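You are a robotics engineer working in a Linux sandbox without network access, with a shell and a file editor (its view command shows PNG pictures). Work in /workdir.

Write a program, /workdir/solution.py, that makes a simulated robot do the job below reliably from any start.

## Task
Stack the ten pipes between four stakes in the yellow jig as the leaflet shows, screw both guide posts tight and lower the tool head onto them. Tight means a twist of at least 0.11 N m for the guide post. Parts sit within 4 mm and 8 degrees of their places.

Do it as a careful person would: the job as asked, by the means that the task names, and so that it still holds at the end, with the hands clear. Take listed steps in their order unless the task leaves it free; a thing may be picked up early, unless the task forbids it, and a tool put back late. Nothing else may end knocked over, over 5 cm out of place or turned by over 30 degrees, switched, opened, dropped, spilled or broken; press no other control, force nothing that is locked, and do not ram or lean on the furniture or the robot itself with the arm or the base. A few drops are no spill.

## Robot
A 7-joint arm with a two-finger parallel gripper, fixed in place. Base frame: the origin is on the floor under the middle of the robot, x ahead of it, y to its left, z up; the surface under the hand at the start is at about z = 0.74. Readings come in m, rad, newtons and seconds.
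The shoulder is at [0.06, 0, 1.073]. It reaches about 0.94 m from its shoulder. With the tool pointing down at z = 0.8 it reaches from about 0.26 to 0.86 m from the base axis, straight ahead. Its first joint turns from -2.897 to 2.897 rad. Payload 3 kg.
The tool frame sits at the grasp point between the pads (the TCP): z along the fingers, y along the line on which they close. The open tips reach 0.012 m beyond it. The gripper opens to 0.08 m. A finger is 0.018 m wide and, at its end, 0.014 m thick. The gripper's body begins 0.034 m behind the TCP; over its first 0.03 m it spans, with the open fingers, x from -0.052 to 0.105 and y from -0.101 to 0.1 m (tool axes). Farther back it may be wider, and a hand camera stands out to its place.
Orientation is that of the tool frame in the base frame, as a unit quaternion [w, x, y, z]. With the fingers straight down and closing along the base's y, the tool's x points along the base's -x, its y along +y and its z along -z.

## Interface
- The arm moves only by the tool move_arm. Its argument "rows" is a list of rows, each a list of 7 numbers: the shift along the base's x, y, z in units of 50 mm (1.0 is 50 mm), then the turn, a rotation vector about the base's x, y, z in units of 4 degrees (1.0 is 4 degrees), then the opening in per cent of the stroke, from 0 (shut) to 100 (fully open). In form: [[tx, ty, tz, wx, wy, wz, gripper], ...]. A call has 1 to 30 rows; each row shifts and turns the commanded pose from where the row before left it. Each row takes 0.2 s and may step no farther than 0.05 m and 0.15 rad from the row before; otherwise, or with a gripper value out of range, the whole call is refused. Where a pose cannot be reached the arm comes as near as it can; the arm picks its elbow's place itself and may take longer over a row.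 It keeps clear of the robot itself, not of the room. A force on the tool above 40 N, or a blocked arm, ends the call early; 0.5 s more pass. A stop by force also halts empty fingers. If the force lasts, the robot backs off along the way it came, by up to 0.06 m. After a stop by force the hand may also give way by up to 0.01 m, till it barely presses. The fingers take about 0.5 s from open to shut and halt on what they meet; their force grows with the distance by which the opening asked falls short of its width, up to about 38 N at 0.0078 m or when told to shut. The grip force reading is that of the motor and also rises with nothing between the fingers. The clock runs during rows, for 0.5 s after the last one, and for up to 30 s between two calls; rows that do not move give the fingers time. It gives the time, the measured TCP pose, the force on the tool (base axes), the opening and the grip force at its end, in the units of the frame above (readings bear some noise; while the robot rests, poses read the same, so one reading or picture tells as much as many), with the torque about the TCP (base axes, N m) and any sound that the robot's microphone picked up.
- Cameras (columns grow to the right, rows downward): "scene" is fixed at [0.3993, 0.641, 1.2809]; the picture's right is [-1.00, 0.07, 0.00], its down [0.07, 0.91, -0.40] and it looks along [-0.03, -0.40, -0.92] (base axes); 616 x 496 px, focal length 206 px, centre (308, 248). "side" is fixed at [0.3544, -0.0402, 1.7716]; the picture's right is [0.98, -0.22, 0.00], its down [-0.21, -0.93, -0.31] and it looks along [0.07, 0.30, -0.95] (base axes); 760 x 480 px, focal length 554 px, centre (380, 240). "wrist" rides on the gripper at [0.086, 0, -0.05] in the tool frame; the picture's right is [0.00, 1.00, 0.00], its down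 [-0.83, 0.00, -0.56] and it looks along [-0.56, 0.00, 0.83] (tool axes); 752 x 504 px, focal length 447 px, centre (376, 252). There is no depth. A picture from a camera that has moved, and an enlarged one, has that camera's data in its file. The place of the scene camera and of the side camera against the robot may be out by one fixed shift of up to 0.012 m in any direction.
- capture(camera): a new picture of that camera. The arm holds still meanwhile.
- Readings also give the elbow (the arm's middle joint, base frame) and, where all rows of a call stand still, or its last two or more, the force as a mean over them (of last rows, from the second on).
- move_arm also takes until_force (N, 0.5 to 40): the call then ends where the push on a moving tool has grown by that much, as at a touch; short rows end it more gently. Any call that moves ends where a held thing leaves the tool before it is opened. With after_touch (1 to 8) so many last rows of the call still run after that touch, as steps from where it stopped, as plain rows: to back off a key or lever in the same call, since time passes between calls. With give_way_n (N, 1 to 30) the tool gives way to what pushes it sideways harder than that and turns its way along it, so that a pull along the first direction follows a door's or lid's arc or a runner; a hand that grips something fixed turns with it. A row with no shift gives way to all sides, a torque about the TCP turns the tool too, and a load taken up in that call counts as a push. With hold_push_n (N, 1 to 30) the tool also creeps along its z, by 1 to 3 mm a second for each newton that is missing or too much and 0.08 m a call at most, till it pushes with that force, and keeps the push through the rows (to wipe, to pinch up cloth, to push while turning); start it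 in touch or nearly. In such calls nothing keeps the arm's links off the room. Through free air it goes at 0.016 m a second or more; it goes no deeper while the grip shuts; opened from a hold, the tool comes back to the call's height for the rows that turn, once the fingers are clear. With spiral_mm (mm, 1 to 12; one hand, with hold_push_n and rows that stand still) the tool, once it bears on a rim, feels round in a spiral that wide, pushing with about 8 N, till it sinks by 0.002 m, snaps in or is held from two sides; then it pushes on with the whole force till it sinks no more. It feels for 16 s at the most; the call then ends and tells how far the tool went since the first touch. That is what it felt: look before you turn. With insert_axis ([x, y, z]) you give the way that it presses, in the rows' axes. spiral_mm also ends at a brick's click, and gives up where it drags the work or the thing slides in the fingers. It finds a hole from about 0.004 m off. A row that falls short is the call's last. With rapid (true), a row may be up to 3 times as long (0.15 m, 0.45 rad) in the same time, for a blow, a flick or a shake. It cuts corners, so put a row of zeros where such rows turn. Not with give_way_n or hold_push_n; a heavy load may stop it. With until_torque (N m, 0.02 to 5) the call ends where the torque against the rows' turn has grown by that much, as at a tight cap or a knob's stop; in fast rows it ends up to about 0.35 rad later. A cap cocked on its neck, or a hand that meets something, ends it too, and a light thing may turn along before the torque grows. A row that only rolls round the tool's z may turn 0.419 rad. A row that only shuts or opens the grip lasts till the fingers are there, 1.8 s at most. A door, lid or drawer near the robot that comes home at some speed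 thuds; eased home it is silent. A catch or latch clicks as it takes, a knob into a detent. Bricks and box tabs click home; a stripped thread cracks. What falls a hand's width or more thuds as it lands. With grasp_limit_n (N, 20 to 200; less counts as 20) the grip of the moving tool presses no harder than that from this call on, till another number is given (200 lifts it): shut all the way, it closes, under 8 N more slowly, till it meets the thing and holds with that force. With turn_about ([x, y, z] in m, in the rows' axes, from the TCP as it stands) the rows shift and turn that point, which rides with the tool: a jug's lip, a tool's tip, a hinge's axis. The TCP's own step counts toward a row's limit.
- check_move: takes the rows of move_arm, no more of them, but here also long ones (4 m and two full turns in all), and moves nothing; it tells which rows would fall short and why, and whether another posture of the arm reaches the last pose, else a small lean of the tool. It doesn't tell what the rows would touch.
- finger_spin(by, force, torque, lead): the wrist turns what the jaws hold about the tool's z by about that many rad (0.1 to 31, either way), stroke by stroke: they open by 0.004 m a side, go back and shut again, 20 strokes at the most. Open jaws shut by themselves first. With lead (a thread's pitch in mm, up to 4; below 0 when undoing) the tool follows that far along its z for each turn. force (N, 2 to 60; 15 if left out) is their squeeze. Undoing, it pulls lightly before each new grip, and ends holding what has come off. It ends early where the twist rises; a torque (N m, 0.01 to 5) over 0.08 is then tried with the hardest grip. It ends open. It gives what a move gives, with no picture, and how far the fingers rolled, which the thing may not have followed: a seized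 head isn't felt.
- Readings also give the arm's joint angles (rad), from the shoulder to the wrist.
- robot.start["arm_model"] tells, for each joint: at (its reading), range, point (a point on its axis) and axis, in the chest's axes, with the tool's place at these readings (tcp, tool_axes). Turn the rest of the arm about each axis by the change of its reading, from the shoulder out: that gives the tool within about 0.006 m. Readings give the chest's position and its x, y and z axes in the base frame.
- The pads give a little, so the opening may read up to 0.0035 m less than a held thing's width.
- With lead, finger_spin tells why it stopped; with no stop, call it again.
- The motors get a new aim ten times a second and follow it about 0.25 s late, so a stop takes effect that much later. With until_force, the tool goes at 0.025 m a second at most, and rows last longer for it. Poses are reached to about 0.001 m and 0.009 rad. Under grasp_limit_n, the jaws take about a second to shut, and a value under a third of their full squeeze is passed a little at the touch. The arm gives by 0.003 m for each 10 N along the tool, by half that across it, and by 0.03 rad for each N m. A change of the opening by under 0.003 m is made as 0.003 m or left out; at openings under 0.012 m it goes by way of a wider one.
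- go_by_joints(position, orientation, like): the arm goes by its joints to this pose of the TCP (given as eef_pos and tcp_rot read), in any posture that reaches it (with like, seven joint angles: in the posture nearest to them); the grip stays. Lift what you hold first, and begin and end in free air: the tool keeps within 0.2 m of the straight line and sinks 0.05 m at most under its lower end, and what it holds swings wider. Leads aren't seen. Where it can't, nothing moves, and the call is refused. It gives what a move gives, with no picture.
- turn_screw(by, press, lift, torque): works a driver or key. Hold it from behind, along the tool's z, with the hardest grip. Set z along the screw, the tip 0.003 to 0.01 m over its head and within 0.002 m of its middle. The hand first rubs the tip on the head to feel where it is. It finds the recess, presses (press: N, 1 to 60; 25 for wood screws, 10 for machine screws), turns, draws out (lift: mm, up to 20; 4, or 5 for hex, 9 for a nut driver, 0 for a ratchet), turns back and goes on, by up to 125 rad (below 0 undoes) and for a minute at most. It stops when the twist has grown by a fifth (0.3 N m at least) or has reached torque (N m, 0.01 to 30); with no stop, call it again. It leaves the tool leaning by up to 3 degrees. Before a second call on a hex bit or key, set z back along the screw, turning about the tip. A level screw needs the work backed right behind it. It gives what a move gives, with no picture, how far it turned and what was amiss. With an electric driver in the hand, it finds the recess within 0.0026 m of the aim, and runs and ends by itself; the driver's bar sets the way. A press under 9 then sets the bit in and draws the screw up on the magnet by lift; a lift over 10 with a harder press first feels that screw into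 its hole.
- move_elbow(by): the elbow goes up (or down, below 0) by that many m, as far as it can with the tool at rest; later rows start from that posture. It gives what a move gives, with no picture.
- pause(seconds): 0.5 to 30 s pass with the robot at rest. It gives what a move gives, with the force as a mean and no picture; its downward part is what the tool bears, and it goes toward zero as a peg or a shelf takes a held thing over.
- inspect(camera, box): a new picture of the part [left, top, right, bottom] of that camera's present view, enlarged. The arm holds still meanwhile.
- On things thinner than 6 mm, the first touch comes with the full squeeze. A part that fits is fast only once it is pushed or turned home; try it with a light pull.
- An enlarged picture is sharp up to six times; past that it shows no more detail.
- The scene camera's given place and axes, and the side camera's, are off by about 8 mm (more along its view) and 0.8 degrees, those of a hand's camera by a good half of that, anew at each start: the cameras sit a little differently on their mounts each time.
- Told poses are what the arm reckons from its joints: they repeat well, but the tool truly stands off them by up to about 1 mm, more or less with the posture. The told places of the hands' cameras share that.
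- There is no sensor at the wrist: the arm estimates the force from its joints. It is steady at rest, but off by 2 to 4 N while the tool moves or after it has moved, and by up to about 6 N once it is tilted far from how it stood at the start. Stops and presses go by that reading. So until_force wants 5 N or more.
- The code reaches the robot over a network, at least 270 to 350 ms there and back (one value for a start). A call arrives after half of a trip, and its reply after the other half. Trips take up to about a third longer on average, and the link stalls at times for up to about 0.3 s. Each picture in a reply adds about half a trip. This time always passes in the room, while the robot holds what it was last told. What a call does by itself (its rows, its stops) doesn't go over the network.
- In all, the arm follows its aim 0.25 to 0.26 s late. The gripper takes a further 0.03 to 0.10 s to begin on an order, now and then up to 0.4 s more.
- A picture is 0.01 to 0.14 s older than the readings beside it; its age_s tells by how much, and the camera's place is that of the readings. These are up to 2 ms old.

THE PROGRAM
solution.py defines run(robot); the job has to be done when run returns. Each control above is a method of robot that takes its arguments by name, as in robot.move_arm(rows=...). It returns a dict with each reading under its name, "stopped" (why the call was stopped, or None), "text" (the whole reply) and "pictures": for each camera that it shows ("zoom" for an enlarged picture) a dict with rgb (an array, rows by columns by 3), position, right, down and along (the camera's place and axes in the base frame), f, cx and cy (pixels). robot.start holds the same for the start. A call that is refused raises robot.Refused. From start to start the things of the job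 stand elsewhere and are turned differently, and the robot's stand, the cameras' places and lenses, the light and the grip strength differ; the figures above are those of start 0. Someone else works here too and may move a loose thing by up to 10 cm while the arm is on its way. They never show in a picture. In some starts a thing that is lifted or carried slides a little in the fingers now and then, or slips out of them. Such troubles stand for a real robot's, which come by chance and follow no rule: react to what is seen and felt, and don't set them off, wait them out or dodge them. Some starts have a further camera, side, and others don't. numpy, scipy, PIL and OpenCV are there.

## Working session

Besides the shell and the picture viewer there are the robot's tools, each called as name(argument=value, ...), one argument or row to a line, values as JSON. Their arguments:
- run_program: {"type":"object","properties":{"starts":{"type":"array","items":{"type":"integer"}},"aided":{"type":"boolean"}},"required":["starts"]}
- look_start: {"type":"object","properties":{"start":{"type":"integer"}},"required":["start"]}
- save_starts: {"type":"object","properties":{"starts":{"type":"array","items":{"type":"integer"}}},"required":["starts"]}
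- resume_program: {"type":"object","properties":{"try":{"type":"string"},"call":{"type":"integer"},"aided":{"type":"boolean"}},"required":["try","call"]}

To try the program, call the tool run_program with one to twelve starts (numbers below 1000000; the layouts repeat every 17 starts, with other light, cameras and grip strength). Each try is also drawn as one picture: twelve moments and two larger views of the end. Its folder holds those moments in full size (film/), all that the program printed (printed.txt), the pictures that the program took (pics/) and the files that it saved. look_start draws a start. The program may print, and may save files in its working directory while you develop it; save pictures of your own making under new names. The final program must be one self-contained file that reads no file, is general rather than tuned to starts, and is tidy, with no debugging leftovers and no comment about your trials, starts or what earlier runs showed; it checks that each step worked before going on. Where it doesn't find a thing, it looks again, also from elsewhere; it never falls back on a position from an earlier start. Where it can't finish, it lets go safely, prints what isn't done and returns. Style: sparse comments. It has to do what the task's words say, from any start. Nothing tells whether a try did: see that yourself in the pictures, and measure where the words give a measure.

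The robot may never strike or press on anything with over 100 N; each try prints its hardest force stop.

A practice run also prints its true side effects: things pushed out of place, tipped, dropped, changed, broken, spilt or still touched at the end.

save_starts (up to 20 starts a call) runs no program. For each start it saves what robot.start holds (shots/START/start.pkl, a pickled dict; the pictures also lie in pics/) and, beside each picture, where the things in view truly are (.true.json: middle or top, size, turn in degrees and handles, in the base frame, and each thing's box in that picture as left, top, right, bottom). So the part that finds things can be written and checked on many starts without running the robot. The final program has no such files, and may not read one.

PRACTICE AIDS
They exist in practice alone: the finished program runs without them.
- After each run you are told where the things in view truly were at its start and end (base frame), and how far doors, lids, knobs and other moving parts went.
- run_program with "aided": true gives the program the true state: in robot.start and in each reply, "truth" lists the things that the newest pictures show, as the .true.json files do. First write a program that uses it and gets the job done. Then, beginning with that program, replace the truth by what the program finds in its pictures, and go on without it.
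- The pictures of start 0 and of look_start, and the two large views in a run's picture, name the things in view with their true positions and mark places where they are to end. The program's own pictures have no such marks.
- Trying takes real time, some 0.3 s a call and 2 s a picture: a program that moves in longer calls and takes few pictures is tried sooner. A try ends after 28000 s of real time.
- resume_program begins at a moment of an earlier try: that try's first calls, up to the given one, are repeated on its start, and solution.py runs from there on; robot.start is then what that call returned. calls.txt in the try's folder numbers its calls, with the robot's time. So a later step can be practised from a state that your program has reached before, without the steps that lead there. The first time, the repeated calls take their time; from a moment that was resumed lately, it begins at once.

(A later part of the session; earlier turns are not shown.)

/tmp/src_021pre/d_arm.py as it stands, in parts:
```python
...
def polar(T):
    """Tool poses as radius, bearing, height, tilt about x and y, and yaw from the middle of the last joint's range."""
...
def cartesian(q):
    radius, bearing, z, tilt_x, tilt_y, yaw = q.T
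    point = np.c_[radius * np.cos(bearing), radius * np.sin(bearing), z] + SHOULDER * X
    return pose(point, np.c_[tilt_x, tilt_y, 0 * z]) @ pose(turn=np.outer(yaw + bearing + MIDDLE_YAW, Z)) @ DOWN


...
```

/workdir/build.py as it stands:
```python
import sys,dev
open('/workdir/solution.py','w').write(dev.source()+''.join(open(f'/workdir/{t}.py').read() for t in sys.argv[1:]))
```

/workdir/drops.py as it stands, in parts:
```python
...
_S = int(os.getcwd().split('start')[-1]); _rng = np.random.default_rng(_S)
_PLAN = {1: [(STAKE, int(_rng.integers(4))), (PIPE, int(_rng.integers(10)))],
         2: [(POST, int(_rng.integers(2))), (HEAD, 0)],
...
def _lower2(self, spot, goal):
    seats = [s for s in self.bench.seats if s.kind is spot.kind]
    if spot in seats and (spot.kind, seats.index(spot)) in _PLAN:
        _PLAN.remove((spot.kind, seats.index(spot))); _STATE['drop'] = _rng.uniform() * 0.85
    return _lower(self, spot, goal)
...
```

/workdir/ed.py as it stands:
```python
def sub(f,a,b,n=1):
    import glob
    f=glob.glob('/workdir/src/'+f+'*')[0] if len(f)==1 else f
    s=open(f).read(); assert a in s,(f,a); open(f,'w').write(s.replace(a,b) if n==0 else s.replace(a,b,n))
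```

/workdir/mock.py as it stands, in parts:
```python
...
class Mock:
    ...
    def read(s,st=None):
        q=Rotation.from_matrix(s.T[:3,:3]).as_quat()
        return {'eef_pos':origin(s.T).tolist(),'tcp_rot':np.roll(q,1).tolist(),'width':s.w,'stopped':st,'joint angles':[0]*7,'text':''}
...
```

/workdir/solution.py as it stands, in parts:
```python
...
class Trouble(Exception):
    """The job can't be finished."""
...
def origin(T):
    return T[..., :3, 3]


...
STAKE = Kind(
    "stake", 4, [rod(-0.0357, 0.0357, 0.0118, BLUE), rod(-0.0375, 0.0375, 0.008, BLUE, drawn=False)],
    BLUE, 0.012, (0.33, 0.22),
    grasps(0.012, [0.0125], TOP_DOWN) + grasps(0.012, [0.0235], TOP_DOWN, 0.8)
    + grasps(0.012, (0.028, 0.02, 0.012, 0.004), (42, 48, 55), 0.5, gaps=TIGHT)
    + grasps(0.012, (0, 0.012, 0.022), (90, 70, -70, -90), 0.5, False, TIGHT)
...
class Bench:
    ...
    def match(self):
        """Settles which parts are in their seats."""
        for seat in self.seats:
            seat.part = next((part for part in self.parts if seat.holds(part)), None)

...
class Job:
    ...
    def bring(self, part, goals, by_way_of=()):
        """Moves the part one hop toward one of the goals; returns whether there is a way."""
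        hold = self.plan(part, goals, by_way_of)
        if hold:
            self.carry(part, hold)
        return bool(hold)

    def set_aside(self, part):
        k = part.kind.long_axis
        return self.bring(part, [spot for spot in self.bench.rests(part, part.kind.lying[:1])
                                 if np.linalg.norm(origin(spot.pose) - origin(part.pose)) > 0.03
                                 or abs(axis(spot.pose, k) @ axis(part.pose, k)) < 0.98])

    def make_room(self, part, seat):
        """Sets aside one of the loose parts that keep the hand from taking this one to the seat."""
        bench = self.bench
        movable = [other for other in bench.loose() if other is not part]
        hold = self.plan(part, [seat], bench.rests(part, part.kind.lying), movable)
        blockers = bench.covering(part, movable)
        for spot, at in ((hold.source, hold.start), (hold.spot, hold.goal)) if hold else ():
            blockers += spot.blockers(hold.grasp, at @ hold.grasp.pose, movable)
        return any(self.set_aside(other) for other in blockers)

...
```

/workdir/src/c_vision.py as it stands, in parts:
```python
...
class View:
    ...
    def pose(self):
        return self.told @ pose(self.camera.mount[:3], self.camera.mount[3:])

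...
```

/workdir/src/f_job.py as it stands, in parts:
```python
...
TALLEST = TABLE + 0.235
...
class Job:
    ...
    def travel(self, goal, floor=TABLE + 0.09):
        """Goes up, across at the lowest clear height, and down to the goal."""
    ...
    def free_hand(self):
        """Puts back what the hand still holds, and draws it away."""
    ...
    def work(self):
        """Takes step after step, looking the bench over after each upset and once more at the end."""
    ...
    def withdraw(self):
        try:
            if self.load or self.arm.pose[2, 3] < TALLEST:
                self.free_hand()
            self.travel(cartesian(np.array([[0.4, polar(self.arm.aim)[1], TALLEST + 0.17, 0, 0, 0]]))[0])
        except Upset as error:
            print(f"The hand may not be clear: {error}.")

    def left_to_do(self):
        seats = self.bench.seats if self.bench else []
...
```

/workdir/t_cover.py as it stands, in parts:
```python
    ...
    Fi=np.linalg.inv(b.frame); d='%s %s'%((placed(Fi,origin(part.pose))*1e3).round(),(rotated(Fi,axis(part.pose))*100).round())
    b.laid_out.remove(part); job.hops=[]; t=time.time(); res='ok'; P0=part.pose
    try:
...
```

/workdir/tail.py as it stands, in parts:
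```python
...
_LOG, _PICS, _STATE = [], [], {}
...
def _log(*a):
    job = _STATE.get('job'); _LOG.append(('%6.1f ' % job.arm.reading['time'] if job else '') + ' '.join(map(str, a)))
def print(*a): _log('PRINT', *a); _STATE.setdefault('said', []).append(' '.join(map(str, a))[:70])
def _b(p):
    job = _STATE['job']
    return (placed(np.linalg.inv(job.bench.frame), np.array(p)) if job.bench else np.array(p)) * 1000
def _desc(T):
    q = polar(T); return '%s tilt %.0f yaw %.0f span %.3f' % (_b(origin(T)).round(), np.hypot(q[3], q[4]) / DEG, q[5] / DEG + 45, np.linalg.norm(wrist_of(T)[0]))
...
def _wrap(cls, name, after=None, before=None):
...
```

```bash
cd /workdir && sed -i 's/job.hops=\[\]; t=time.time(); res/job.hops=[]; job.quiet="," not in sys.argv[2]; t=time.time(); res/' t_cover.py && (timeout 560 python t_cover.py stake 113,146 > /tmp/a.txt 2>&1 & timeout 560 python t_cover.py stake 124,134,101 > /tmp/b.txt 2>&1;  wait; cat /tmp/a.txt /tmp/b.txt | cut -c1-190)
```

```text
pipe [-262.  -64.   31.] tilt  0 yaw   69 span 0.464 -> [-500. -115.   17.] tilt  7 yaw  -44 span 0.533 g [-4.  0. -4.] rows 89 zmax 1.10 t9.6
nudge [-351. -166.   19.] tilt 20 yaw   41 span 0.401 [-17.  47.   0.] t13.5
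nudge [-367. -123.   19.] tilt 20 yaw   42 span 0.442 [ 6. 24.  0.] t40.5
nudge [-356. -104.   19.] tilt 20 yaw   44 span 0.450 [-9. 23.  0.] t69.6
pipe [-262. -128.   31.] tilt  0 yaw   67 span 0.406 -> [ 445. -155.   17.] tilt  7 yaw  -39 span 0.566 g [-4.  0. -4.] rows 87 zmax 0.98 t88.2
stake [-400.  -27.   43.] tilt  0 yaw   14 span 0.555 -> [-400.  -83.   43.] tilt  0 yaw   56 span 0.509 g [ 0.  0. 12.] rows 85 zmax 0.94 t16.2
stake [-400.  -83.   43.] tilt  0 yaw   56 span 0.509 -> [-400.  -27.   43.] tilt  0 yaw   14 span 0.555 g [ 0.  0. 12.] rows 44 zmax 0.92 t21.5
stake [-400.  -27.   43.] tilt  0 yaw   14 span 0.555 -> [-400.  -83.   43.] tilt  0 yaw   56 span 0.509 g [ 0.  0. 12.] rows 44 zmax 0.92 t17.8
stake [-400.  -83.   43.] tilt  0 yaw   56 span 0.509 -> [-400.  -27.   43.] tilt  0 yaw   14 span 0.555 g [ 0.  0. 12.] rows 44 zmax 0.92 t23.1
stake [-400.  -27.   43.] tilt  0 yaw   14 span 0.555 -> [-400.  -83.   43.] tilt  0 yaw   56 span 0.509 g [ 0.  0. 12.] rows 44 zmax 0.92 t18.0
stake [-400.  -83.   43.] tilt  0 yaw   56 span 0.509 -> [-400.  -27.   43.] tilt  0 yaw   14 span 0.555 g [ 0.  0. 12.] rows 44 zmax 0.92 t22.9
stake [-400.  -27.   43.] tilt  0 yaw   14 span 0.555 -> [-400.  -83.   43.] tilt  0 yaw   56 span 0.509 g [ 0.  0. 12.] rows 44 zmax 0.92 t18.4
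113 L 4 0 [-335. -109.    6.] [-25. -97.   0.] LOOP i___ittttttt 236s
pipe [-262.    0.   31.] tilt  0 yaw   73 span 0.570 -> [-430. -155.   17.] tilt  7 yaw   52 span 0.495 g [-4.  0. -4.] rows 54 zmax 0.88 t15.7
146 L 14 3 [-254.  -12.    6.] [-53.  85.   0.] FAIL i 42s
    0.5 0.012 [ 7.  0. 22.] tilt  0 yaw  195 span 0.583 CRADLE 0.5 cost inf arm 40 ['pipe', 'pipe']
    0.5 0.012 [ 7.  0. 22.] tilt  0 yaw  195 span 0.583 CRADLE 0.5 cost inf arm 40 ['pipe', 'pipe']
    0.5 0.012 [-7.  0. 22.] tilt  0 yaw   15 span 0.583 CRADLE 0.5 cost inf arm 40 ['pipe', 'pipe']
nudge [-25. 113.  15.] tilt  0 yaw    3 span 0.658 [-20.  15.   0.] t20.4
nudge [-39. 124.  19.] tilt 20 yaw    1 span 0.660 [-21. -14.   0.] t41.1
124 L 14 3 [-49. 113.   6.] [  -1. -100.    0.] FAIL __ 62s
    -3.3 0.012 [-7.  0. 22.] tilt  0 yaw   -2 span 0.680 stake -3.3 cost inf arm 40 []
    -3.3 0.012 [-7.  0. 22.] tilt  0 yaw   -2 span 0.680 stake -3.3 cost inf arm 40 []
    -3.9 0.012 [-7.  0. 12.] tilt  0 yaw   -2 span 0.670 stake -3.9 cost inf arm 40 []
134 L 13 3 [-162.   19.    6.] [ 19. -98.   0.] FAIL  23s
    0.1 0.075 [-9.  7.  0.] tilt  0 yaw  -97 span 0.593 JIG 0.1 cost inf arm 40 ['pipe']
    0.1 0.075 [-7.  7.  0.] tilt  0 yaw  -97 span 0.594 JIG 0.1 cost inf arm 40 ['pipe', 'pipe']
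    -0.0 0.075 [-7.  7.  0.] tilt  7 yaw  -97 span 0.591 JIG -0.0 cost inf arm 40 ['pipe']
pipe [-262.   64.   31.] tilt  0 yaw   71 span 0.646 -> [-430. -155.   17.] tilt  7 yaw   49 span 0.526 g [-4.  0. -4.] rows 57 zmax 0.88 t14.3
pipe [-262.  128.   31.] tilt 15 yaw   69 span 0.676 -> [-500.    5.   17.] tilt  7 yaw  141 span 0.665 g [-7.  0. 40.] rows 62 zmax 0.87 t15.9
101 L 5 3 [-262.  114.    6.] [16. 99.  0.] FAIL ii 62s
    1.6 0.012 [-10.   0.  22.] tilt 20 yaw  152 span 0.629 CRADLE 2.1 cost 2.3 arm 40 []
    1.6 0.012 [-10.   0.  22.] tilt 20 yaw  152 span 0.629 CRADLE 1.9 cost 3.4 arm 40 []
    1.6 0.012 [-10.   0.  12.] tilt 20 yaw  152 span 0.637 CRADLE 4.4 cost 1.5 arm 40 []
```

```bash
cd /workdir && cat > /tmp/e4.py <<'E'
from ed import sub
sub('f','''        """Sets aside one of the loose parts that keep the hand from taking this one to the seat."""''','''        """Clears away one of the loose parts that keep the hand from taking this one to the seat."""''')
sub('f','''        return any(self.set_aside(other) for other in blockers)''','''        return any((other.kind is seat.kind and self.bring(other, [seat])) or self.set_aside(other) for other in blockers)''')
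sub('drops.py','''_PLAN = {1:''','''_PLAN = {0: [(STAKE, k) for k in range(4)], 1:''')
E
PYTHONPATH=/workdir python /tmp/e4.py && cat >> drops.py <<'E'
if _S // 1000 % 10 == 0:
    _step = Job.step
    def _step2(self):
        self.bench.match()
        if all(s.part for s in self.bench.seats[:4]): raise Trouble('stakes in')
        if sum(bool(s.part) for s in self.bench.seats[4:14]) > 0 and os.environ.get('X') is None and sum(bool(s.part) for s in self.bench.seats[:4]) < 4: raise Trouble('deferred')
        return _step(self)
    Job.step = _step2
E
cat >> tail.py <<'E'
_wrap(Job, 'push', before=lambda s, a, b, f: _log('PUSH', _desc(a), _b(origin(b)) - _b(origin(a))) or f < 15 and _STATE.setdefault('said', []).append('NUDGE'))
E
sed -i "s/_STATE.setdefault('said', \[\]).append(' '.join(map(str, a))\[:70\])/'held thing left' in a[0] or 'forced' in a[0] or _STATE.setdefault('said', []).append(' '.join(map(str, a)).replace('Looking again', '')[:50])/" tail.py
python build.py tail drops && python -c "import ast;ast.parse(open('solution.py').read())" && python mock.py 2 5 9 | tail -6
```

```text
layout 2 [0.407  0.3927 0.74  ]
17 253.60000000000002
layout 5 [0.513  0.4277 0.74  ]
17 252.8
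layout 9 [0.548  0.3927 0.74  ]
17 253.60000000000002
```

run_program(
  starts=[10001,10002],
  aided=true,
)

```text
start 10001: the program ran to its end; ended at 617 s after 246 calls; force stops 0; side effects: none; picture: runs/024_start10001/film.png
truly, at the start (base frame, m): short pipe middle [0.239, 0.52, 0.771], turned 45.0 degrees; short pipe middle [0.61, 0.15, 0.771], turned 45.0 degrees; short pipe middle [0.282, 0.568, 0.771], turned 45.0 degrees; short pipe middle [0.651, 0.199, 0.771], turned 45.0 degrees; short pipe middle [0.324, 0.616, 0.771], turned 45.0 degrees; short pipe middle [0.697, 0.243, 0.771], turned 45.0 degrees; short pipe middle [0.372, 0.659, 0.771], turned 45.0 degrees; short pipe middle [0.74, 0.291, 0.771], turned 45.0 degrees; short pipe middle [0.415, 0.707, 0.771], turned 45.0 degrees; short pipe middle [0.792, 0.33, 0.771], turned 45.0 degrees; blue stake middle [0.171, 0.652, 0.783], turned -45.0 degrees; blue stake middle [0.21, 0.691, 0.783], turned -45.0 degrees; blue stake middle [0.249, 0.73, 0.783], turned -45.0 degrees; blue stake middle [0.288, 0.769, 0.783], turned -45.0 degrees; red tool head middle [0.412, 0.288, 0.783], turned -23.0 degrees; guide post middle [0.764, 0.113, 0.854], turned -45.0 degrees
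truly, at the end (base frame, m): short pipe middle [0.239, 0.52, 0.771], turned 45.0 degrees; short pipe middle [0.61, 0.15, 0.771], turned 45.0 degrees; short pipe middle [0.282, 0.568, 0.771], turned 45.0 degrees; short pipe middle [0.651, 0.199, 0.771], turned 45.0 degrees; short pipe middle [0.324, 0.616, 0.771], turned 45.0 degrees; short pipe middle [0.697, 0.243, 0.771], turned 45.0 degrees; short pipe middle [0.372, 0.659, 0.771], turned 45.0 degrees; short pipe middle [0.74, 0.291, 0.771], turned 45.0 degrees; short pipe middle [0.415, 0.707, 0.771], turned 45.0 degrees; short pipe middle [0.792, 0.33, 0.771], turned 45.0 degrees; blue stake middle [0.603, 0.401, 0.789], turned -61.0 degrees; blue stake middle [0.486, 0.518, 0.789], turned -9.0 degrees; blue stake middle [0.54, 0.338, 0.789], turned -82.0 degrees; blue stake middle [0.422, 0.455, 0.789], turned -122.0 degrees; red tool head middle [0.412, 0.288, 0.783], turned -23.0 degrees; guide post middle [0.764, 0.113, 0.854], turned -45.0 degrees
['DROP stake 0.02', 'DROP stake 0.84', 'LOST stake at [-499. -102.  120.]', 'DROP stake 0.56', 'DROP stake 0.67', 'Stopping: stakes in.', 'The hand may not be clear: the arm fell short.', 'Not done: place 10 x pipe, place 1 x tool head, pl', '10 pipe 245.7 4 stake 0.9 1 head 233.1 1 post 279.8'] [2.9 1.7 1.9]

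start 10002: the program ran to its end; ended at 626 s after 177 calls; force stops 0; side effects: none; picture: runs/024_start10002/film.png
truly, at the start (base frame, m): short pipe middle [0.204, 0.485, 0.771], turned 45.0 degrees; short pipe middle [0.574, 0.114, 0.771], turned 45.0 degrees; short pipe middle [0.247, 0.532, 0.771], turned 45.0 degrees; short pipe middle [0.616, 0.163, 0.771], turned 45.0 degrees; short pipe middle [0.289, 0.581, 0.771], turned 45.0 degrees; short pipe middle [0.662, 0.208, 0.771], turned 45.0 degrees; short pipe middle [0.337, 0.624, 0.771], turned 45.0 degrees; short pipe middle [0.705, 0.255, 0.771], turned 45.0 degrees; short pipe middle [0.379, 0.671, 0.771], turned 45.0 degrees; short pipe middle [0.757, 0.294, 0.771], turned 45.0 degrees; blue stake middle [0.136, 0.617, 0.783], turned -45.0 degrees; blue stake middle [0.175, 0.656, 0.783], turned -45.0 degrees; blue stake middle [0.214, 0.695, 0.783], turned -45.0 degrees; blue stake middle [0.253, 0.734, 0.783], turned -45.0 degrees; red tool head middle [0.395, 0.3, 0.783], turned -48.0 degrees; guide post middle [0.728, 0.078, 0.854], turned -45.0 degrees
truly, at the end (base frame, m): short pipe middle [0.204, 0.485, 0.771], turned 45.0 degrees; short pipe middle [0.574, 0.114, 0.771], turned 45.0 degrees; short pipe middle [0.247, 0.532, 0.771], turned 45.0 degrees; short pipe middle [0.616, 0.163, 0.771], turned 45.0 degrees; short pipe middle [0.289, 0.581, 0.771], turned 45.0 degrees; short pipe middle [0.662, 0.208, 0.771], turned 45.0 degrees; short pipe middle [0.519, 0.352, 0.79], turned -45.0 degrees; short pipe middle [0.705, 0.255, 0.771], turned 45.0 degrees; short pipe middle [0.379, 0.671, 0.771], turned 45.0 degrees; short pipe middle [0.757, 0.294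, 0.771], turned 45.0 degrees; blue stake middle [0.187, 0.621, 0.75], turned -98.0 degrees; blue stake middle [0.206, 0.643, 0.75], turned 63.0 degrees; blue stake middle [0.568, 0.366, 0.789], turned -60.0 degrees; blue stake middle [0.451, 0.483, 0.789], turned -76.0 degrees; red tool head middle [0.395, 0.3, 0.783], turned -48.0 degrees; guide post middle [0.728, 0.078, 0.854], turned -45.0 degrees
['DROP stake 0.29', 'DROP stake 0.32', 'NUDGE', 'Stopping: deferred.', 'Not done: place 9 x pipe, place 2 x stake, place 1', '10 pipe 246.6 4 stake 289.9 1 head 199.9 1 post 279.8'] [1.5 0.8 0.8]
```

```bash
cd /workdir && grep -v -E "align (pipe|tool|jig|guide)|feel short" runs/024_start10002/log.txt | grep -v END | sed -n '8,200p' | cut -c1-190; echo; grep -v END runs/024_start10001/log.txt | tail -16 | cut -c1-330; grep -n -B12 -A3 "left the tool" runs/024_start10001/log.txt | cut -c1-190 | head -30
```

```text
  90.0    move_arm {'until_force': 7.5} z 0.7951 F [0.8, -0.6, 0.7] Tz 0.18 w 0.0241  
  91.2    grip 0.0115 32.4 [1.18, 0.66, 0.28, 1.92, -0.3, 0.6, 0.08]
  95.1 DROP stake 0.29 [-380.  -69.  171.] tilt 0 yaw 9 span 0.536
  99.3    grip 0.0 22.4 [1.08, 0.44, 0.35, 1.93, -0.2, 0.8, -0.02]
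  99.3 PRINT Looking again: forced.
 103.5    move_arm {'until_force': 15} z 0.9615 F [2.5, -0.4, -2.8] Tz -0.07 w 0.0079  
 120.0    align stake 3 pic 14 0.62 moved [ 0.3  0.  -0. ] turn 0.2 err [ 0.1  0.8 -0.6]
 120.0    align stake 3 pic 14 0.58 moved [ 0.2  0.2 -0.1] turn 0.2 err [-0.   1.  -0.6]
 120.0    align stake 3 pic 14 0.56 moved [ 0.2  0.1 -0.2] turn 0.2 err [-0.2  1.  -0.9]
 120.0 search stake 1 of 1 views 3 pic 14 t 0.9 [0.6] [-386.  -45.   11.] [0.98, 0.2, -0.02]
 120.0 PLAN stake 1 0 t 4.2 none
 120.0 PLAN stake 1 42 t 6.7 none
 120.0 PLAN stake 1 16042 t 18.3 [-364.  -41.   17.] tilt 1 yaw 68 span 0.558 -> [-500.  -97.   13.] tilt 0 yaw -45 span 0.602 g [ 7.  0. 22.]
 120.0 PLAN stake 1 0 t 0.2 [-400.   27.   55.] tilt 0 yaw 13 span 0.629 -> [83. 45. 62.] tilt 0 yaw 39 span 0.542 g [ 0.   0.  12.5]
 160.1    align stake 1 pic 15 0.51 moved [-0.5 -1.   0. ] turn 0.0 err [-0.5  0.  -0.6]
 165.0    move_arm {'until_force': 7.5} z 0.7950 F [0.1, -0.1, 0.3] Tz 0.02 w 0.0239  
 166.3    grip 0.0115 32.5 [1.02, 0.93, 0.42, 1.47, -0.46, 0.84, 0.03]
 174.1    inhand stake pic 16 0.50 n 1 w 0.0115 moved [ 0.3 -0.3  0.1] turn 0.1 err [-0.7  0.5 -1.1]
 180.2    move_arm {'until_force': 7.5} z 0.8010 F [-0.2, -0.7, 0.7] Tz 0.06 w 0.0115 stopped in row 18: TOUCH 
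 184.9    align stake 1 pic 17 0.44 moved [-0.5 -0.3 -0.3] turn 0.0 err [-0.7 -0.  -0.3]
 184.9 PLAN stake 1 0 t 3.8 none
 184.9 PLAN stake 1 43 t 6.0 none
 184.9 PLAN stake 1 15043 t 17.2 [-364.  -41.   17.] tilt 1 yaw 68 span 0.558 -> [-500.  -97.   13.] tilt 0 yaw -45 span 0.602 g [ 7.  0. 22.]
 184.9 PLAN stake 1 0 t 0.0 [-400.  -28.   55.] tilt 0 yaw 55 span 0.583 -> [-83.  45.  61.] tilt 0 yaw 39 span 0.538 g [ 0.   0.  12.5]
 221.7    align stake 1 pic 18 0.44 moved [-0.2 -1.2  0. ] turn 0.0 err [-0.4 -0.2 -0.8]
 226.6    move_arm {'until_force': 7.5} z 0.7941 F [0.6, -1.1, 2.1] Tz 0.16 w 0.0245  
 227.8    grip 0.0115 32.4 [0.91, 0.85, 0.55, 1.7, -0.61, 0.77, -0.6]
 231.4 DROP stake 0.32 [-385.  -22.  171.] tilt 0 yaw 54 span 0.577
 235.6    grip 0.0 22.3 [0.81, 0.64, 0.65, 1.74, -0.48, 0.93, -0.66]
 235.6 PRINT Looking again: forced.
 239.8    move_arm {'until_force': 15} z 0.9610 F [0.0, 0.8, -0.6] Tz -0.06 w 0.0079  
 245.7    go_by_joints {'position': [0.275, 0.6095, 1.149], 'orientation': [0.003, 0.973, -0.229, 0.015], 'like': [1.2316753640578288, 0.0, 0.0, 2.1, 0.0, 1.1, -1.4476213893099352]} z 1.1487
 256.3    align stake 3 pic 21 0.63 moved [-0.2 -0.2  0.1] turn 0.1 err [-0.   0.6 -0.5]
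 256.3    align stake 3 pic 21 0.60 moved [-0.2 -0.1  0.3] turn 0.2 err [-0.7  0.8 -1. ]
 256.3 search stake 1 of 1 views 3 pic 21 t 0.5 [0.58] [-369.  -16.    9.] [-0.92, 0.38, 0.13]
 256.3 PLAN stake 1 0 t 2.1 none
 256.3 PLAN stake 1 44 t 3.3 none
 256.3 PLAN stake 1 15044 t 9.3 [-357.  -39.   17.] tilt 1 yaw 69 span 0.555 -> [-500. -105.   13.] tilt 0 yaw -46 span 0.596 g [ 7.  0. 30.]
 256.3 PLAN stake 1 0 t 1.6 none
 256.3 PLAN stake 44 0 t 2.3 none
 256.3 PUSH [-443.  -56.   20.] tilt 0 yaw 17 span 0.592 [24.5  4.9  0. ]
 293.4    move_arm {'until_force': 7.5} z 0.7607 F [0.9, -1.0, 1.9] Tz 0.18 w 0.0  
 296.2    move_arm {'until_force': 10} z 0.7601 F [0.0, -0.9, 0.3] Tz 0.01 w 0.0  
 315.6    align stake 3 pic 24 0.61 moved [ 0.   0.4 -0.7] turn 0.1 err [-0.   1.  -1.1]
 315.6    align stake 3 pic 24 0.60 moved [ 0.4  0.1 -0.8] turn 0.2 err [-0.1  0.6 -1.4]
 315.6 search stake 1 of 1 views 3 pic 24 t 0.5 [0.58] [-367.  -44.    8.] [-0.98, -0.13, 0.11]
 315.6 PLAN stake 1 0 t 1.6 none
 315.6 PLAN stake 1 44 t 2.5 none
 315.6 PLAN stake 1 15044 t 5.3 [-365.  -44.   18.] tilt 13 yaw 64 span 0.579 -> [-500.  -75.   16.] tilt 20 yaw -44 span 0.670 g [-10.   0.   0.]
 315.6 PLAN stake 1 0 t 1.5 none
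 315.6 PLAN stake 44 0 t 2.0 none
 315.6 PLAN stake 1 0 t 1.5 none
 315.6 PLAN stake 1 44 t 2.5 none
 315.6 PLAN stake 1 15044 t 4.4 [-367.  -15.   18.] tilt 14 yaw 37 span 0.631 -> [-500.  -75.   16.] tilt 20 yaw -44 span 0.670 g [-10.   0.   0.]
 315.6 PLAN pipe 22 0 t 0.3 [-258.   64.   34.] tilt 0 yaw 69 span 0.601 -> [-426. -156.   21.] tilt 7 yaw 46 span 0.493 g [-4.5  0.  -4. ]
 360.1    move_arm {'until_force': 7.5} z 0.7743 F [0.6, 0.2, 0.6] Tz 0.18 w 0.0461  
 361.3    grip 0.0331 31.9 [0.95, 0.84, 0.23, 1.63, -0.27, 0.7, -1.04]
 367.1    mouth 1.00 moved [ 0.7 -0.   0.1]
 367.1    inhand pipe pic 26 1.00 n 1 w 0.0331 moved [ 0.7 -0.   0.1] turn 0.0 err [-0.2  0.1 -1.5]
 371.2    move_arm {'until_force': 7.5} z 0.7597 F [0.8, -0.1, 4.1] Tz 0.09 w 0.0331  
 391.9    align stake 2 pic 29 0.59 moved [ 0.2 -0.6  1. ] turn 0.0 err [ 0.2  0.4 -0.2]
 391.9    align stake 3 pic 29 0.58 moved [-0.3  0.3  0.4] turn 0.0 err [-0.4  0.9 -0.9]
 391.9    align stake 3 pic 29 0.59 moved [-0.3  0.1  0.6] turn 0.1 err [-0.5  1.2 -1.7]
 391.9 PLAN stake 1 0 t 1.7 none
 391.9 PLAN stake 1 39 t 2.8 none
 391.9 PLAN stake 1 15039 t 7.1 [-366.  -44.   18.] tilt 13 yaw 64 span 0.579 -> [ 445. -155.   16.] tilt 20 yaw -42 span 0.600 g [-10.   0.   0.]
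 391.9 PLAN stake 1 0 t 1.6 none
 391.9 PLAN stake 39 0 t 2.5 none
 391.9 PLAN stake 1 0 t 1.7 none
 391.9 PLAN stake 1 39 t 2.8 none
 391.9 PLAN stake 1 15039 t 6.8 [-367.  -15.   19.] tilt 14 yaw 37 span 0.632 -> [ 445. -155.   16.] tilt 20 yaw -42 span 0.600 g [-10.   0.   0.]
 391.9 PLAN stake 1 0 t 1.8 none
 391.9 PLAN stake 39 0 t 2.9 none
 391.9 PLAN stake 1 0 t 0.0 [-400.   82.   55.] tilt 0 yaw 45 span 0.674 -> [-83.  45.  61.] tilt 0 yaw 39 span 0.538 g [ 0.   0.  12.5]
 439.9    align stake 1 pic 30 0.51 moved [-0.3 -0.7  0. ] turn 0.0 err [-0.1 -0.3 -0.1]
 444.9    move_arm {'until_force': 7.5} z 0.7953 F [0.0, -0.6, 1.2] Tz 0.09 w 0.0241  
 446.1    grip 0.0113 32.1 [1.03, 1.09, 0.44, 1.17, -0.48, 0.99, -0.58]
 452.5    inhand stake pic 31 0.36 n 1 w 0.0113 moved [-0.5 -0.1 -0.2] turn 0.5 err [-1.2  0.4 -0.9]
 458.9    move_arm {'until_force': 7.5} z 0.8015 F [-0.5, -0.2, 1.7] Tz 0.23 w 0.0113 stopped in row 19: TOUCH 
 463.5    align stake 1 pic 32 0.47 moved [-0.4 -0.6 -0.6] turn 0.0 err [-1.1  0.  -0.5]
 463.5 PLAN stake 1 0 t 2.0 none
 463.5 PLAN stake 1 40 t 3.1 none
 463.5 PLAN stake 1 14040 t 18.4 [-366.  -44.   18.] tilt 13 yaw 64 span 0.579 -> [-500.   85.   16.] tilt 20 yaw 144 span 0.692 g [-10.   0.   0.]
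 463.5 PLAN stake 1 0 t 1.7 none
 463.5 PLAN stake 40 0 t 2.4 none
 463.5 PLAN stake 1 0 t 1.7 none
 463.5 PLAN stake 1 40 t 2.8 none
 463.5 PLAN stake 1 14040 t 17.0 [-367.  -15.   19.] tilt 14 yaw 37 span 0.632 -> [-500.   85.   16.] tilt 20 yaw 144 span 0.692 g [-10.   0.   0.]
 463.5 PLAN stake 1 0 t 2.2 none
 463.5 PLAN stake 40 0 t 3.2 none
 463.5 PLAN stake 1 0 t 2.1 none
 463.5 PLAN stake 1 40 t 3.4 none
 463.5 PLAN stake 1 14040 t 19.9 [-366.  -44.   18.] tilt 13 yaw 64 span 0.579 -> [-500.   85.   16.] tilt 20 yaw 144 span 0.692 g [-10.   0.   0.]
 463.5 PLAN stake 1 0 t 1.9 none
 463.5 PLAN stake 40 0 t 2.8 none
 463.5 PLAN stake 1 0 t 2.0 none
 463.5 PLAN stake 1 40 t 3.4 none
 463.5 PLAN stake 1 14040 t 20.0 [-367.  -15.   19.] tilt 14 yaw 37 span 0.632 -> [-500.   85.   16.] tilt 20 yaw 144 span 0.692 g [-10.   0.   0.]
 463.5 PLAN stake 1 0 t 2.3 none
 463.5 PLAN stake 40 0 t 3.3 none
 463.5 PLAN pipe 1 0 t 0.0 [-427. -154.   20.] tilt 7 yaw 45 span 0.494 -> [58. -4. 54.] tilt 0 yaw 7 span 0.492 g [-4.5  0.  -4. ]
 596.2    move_arm {'until_force': 7.5} z 0.7597 F [0.0, -0.4, 0.6] Tz 0.16 w 0.0454  
 598.0    grip 0.0331 32.2 [1.12, 0.7, 0.41, 2.05, -0.81, 0.46, -0.19]
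 605.6    mouth 1.00 moved [-0.4 -0.3  0.6]
 605.6    inhand pipe pic 34 1.00 n 1 w 0.0331 moved [-0.4 -0.3  0.6] turn 0.0 err [-0.7  0.1 -0.5]
 609.6    move_arm {'until_force': 7.5} z 0.7936 F [-0.6, -1.2, 0.8] Tz -0.02 w 0.0331 stopped in row 8: TOUCH 
 615.9    mouth 1.00 moved [-0.4  0.8 -0. ]
 615.9 PRINT Stopping: deferred.
 620.5    move_arm {'until_force': 15} z 0.9405 F [1.7, -0.1, -1.1] Tz -0.06 w 0.0461  
 625.1 PRINT Not done: place 9 x pipe, place 2 x stake, place 1 x tool head, place 2 x guide post, tighten 2 x guide post
 625.1 FRAME [0.4776, 0.3934, 0.7401]

 567.9    align stake 1 pic 50 0.66 moved [-0.5  0.4  0. ] turn 0.0 err [ 1.  -0.9  0. ]
 573.0    move_arm {'until_force': 7.5} z 0.7561 F [1.5, -1.7, 1.3] Tz 0.46 w 0.024  
 573.0    feel short 0.4
 574.4    grip 0.011 29.2 [1.26, 0.93, 0.39, 1.68, -1.86, 0.78, -0.9]
 591.4    inhand stake pic 51 0.45 n 1 w 0.011 moved [-0.3 -0.7 -1. ] turn 0.8 err [-0.9 -1.7 -0.1]
 591.4    align jig/other 1 pic 51 0.44 moved [-0.2  1.1  0.1] turn 0.0 
 597.9    move_arm {'until_force': 7.5} z 0.8178 F [0.5, -1.6, 1.7] Tz 0.45 w 0.011 stopped in row 18: TOUCH 
 597.9    feel short 5.2
 602.7    align stake 1 pic 52 0.42 moved [-0.6  0.4  0.5] turn 0.0 err [ 0.1 -0.3  0.5]
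 602.7 PRINT Stopping: stakes in.
 607.6    move_arm {'until_force': 15} z 0.9129 F [0.3, -1.8, 0.9] Tz 0.26 w 0.0319  
 610.1    move_arm {} z 1.0063 F [1.4, -1.9, 0.5] Tz 0.24 w 0.0319  ["out of reach, approached as far as the arm can: row 5 (row 5: the arm would meet the robot's body; short by 0.022 m and 0.0 rad)"]
 615.4    go_by_joints {'position': [0.3249, 0.444, 1.1562999999999999], 'orientation': [0.364, -0.057, 0.929, 0.02], 'like': [1.032864631124128, 0.0, 0.0, 2.1, 0.0, 1.1, 0.9103056388925013]} z 1.1565 F [1.8, -3.5, 1.1] Tz 0.42 w 0.0319  
 615.4 PRINT The hand may not be clear: the arm fell short.
 615.4 PRINT Not done: place 10 x pipe, place 1 x tool head, place 2 x guide post, tighten 2 x guide post
 615.4 FRAME [0.5123, 0.4265, 0.7401]
57- 254.2    inhand stake pic 23 0.34 n 1 w 0.011 moved [-0.6 -0.2 -0.2] turn 0.1 err [-0.6 -2.   0. ]
58- 258.3    move_arm {'until_force': 7.5} z 0.7531 F [0.7, -0.2, 0.7] Tz 0.14 w 0.011 stopped in row 8: TOUCH 
59- 258.3    feel short 4.7
60- 279.4    align pipe 2 pic 26 0.52 moved [ 0.9 -2.3 -0.3] turn 0.2 err [ 2.  -1.9 -0.8]
61- 279.4    align stake 2 pic 26 0.64 moved [ 0.1 -0.9  0.4] turn 0.2 err [ 2.5 -1.6 -0.6]
62- 279.4    align stake 3 pic 26 0.58 moved [ 0.1 -0.9  0.2] turn 0.3 err [ 2.2 -1.4 -0.6]
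63- 279.4    align stake 3 pic 26 0.70 moved [ 1.7  0.7 -1. ] turn 0.4 err [ 1.7 -1.2 -0.9]
64- 279.4 PLAN stake 1 0 t 0.5 [-498. -102.   16.] tilt 42 yaw 137 span 0.578 -> [-90.  38.  77.] tilt 48 yaw -51 span 0.525 g [-10.   0.  28.]
65- 289.6    align stake 1 pic 27 0.68 moved [-0.9  0.1  0. ] turn 0.0 err [ 0.9 -1.   0. ]
66- 294.7    move_arm {'until_force': 7.5} z 0.7562 F [1.3, -1.4, 1.2] Tz 0.47 w 0.024  
67- 294.7    feel short 0.5
68- 296.0    grip 0.011 29.1 [1.26, 0.93, 0.36, 1.65, -1.71, 0.69, -1.03]
69: 299.0    move_arm {} z 0.8596 F [0.4, -1.9, 0.8] Tz 0.38 w 0.0 stopped in row 4: the held thing left the tool 
70: 299.0 PRINT Looking again: stopped in row 4: the held thing left the tool; the commanded pose is now the measured one.
71- 303.6    move_arm {'until_force': 15} z 0.8967 F [2.0, -1.5, -0.3] Tz 0.37 w 0.0079  
72- 320.9    align pipe 2 pic 30 0.50 moved [ 0.  -0.4  0.4] turn 0.1 err [ 2.  -2.3 -0.4]
73- 320.9    align pipe 2 pic 30 0.52 moved [ 2.1 -2.2 -0.2] turn 0.1 err [ 2.6 -2.4 -1.1]
```

```bash
cd /workdir && cat > /tmp/e5.py <<'E'
from ed import sub
sub('f','''        try:
            if self.load or self.arm.pose[2, 3] < TALLEST:
                self.free_hand()
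            self.travel(cartesian(np.array([[0.4, polar(self.arm.aim)[1], TALLEST + 0.17, 0, 0, 0]]))[0])
        except Upset as error:
            print(f"The hand may not be clear: {error}.")
''','''        for _ in range(3):
            with suppress(Upset):
                if self.load or self.arm.pose[2, 3] < TALLEST:
                    self.free_hand()
                self.travel(cartesian(np.array([[0.4, polar(self.arm.aim)[1], TALLEST + 0.17, 0, 0, 0]]))[0])
                return
        print("The hand may not be clear of the work.")
''')
sub('drops.py','''    if spot in seats and (spot.kind, seats.index(spot)) in _PLAN:''','''    if spot in seats and (spot.kind, seats.index(spot)) in _PLAN and not any(p.kind is STAKE and p is not self.load and abs(p.pose[2, 2]) < .9 for p in self.bench.parts):''')
s=open('drops.py').read().split('\n'); open('drops.py','w').write('\n'.join(l for l in s if 'deferred' not in l))
E
PYTHONPATH=/workdir python /tmp/e5.py && python build.py tail drops
```

```text
(no output)
```

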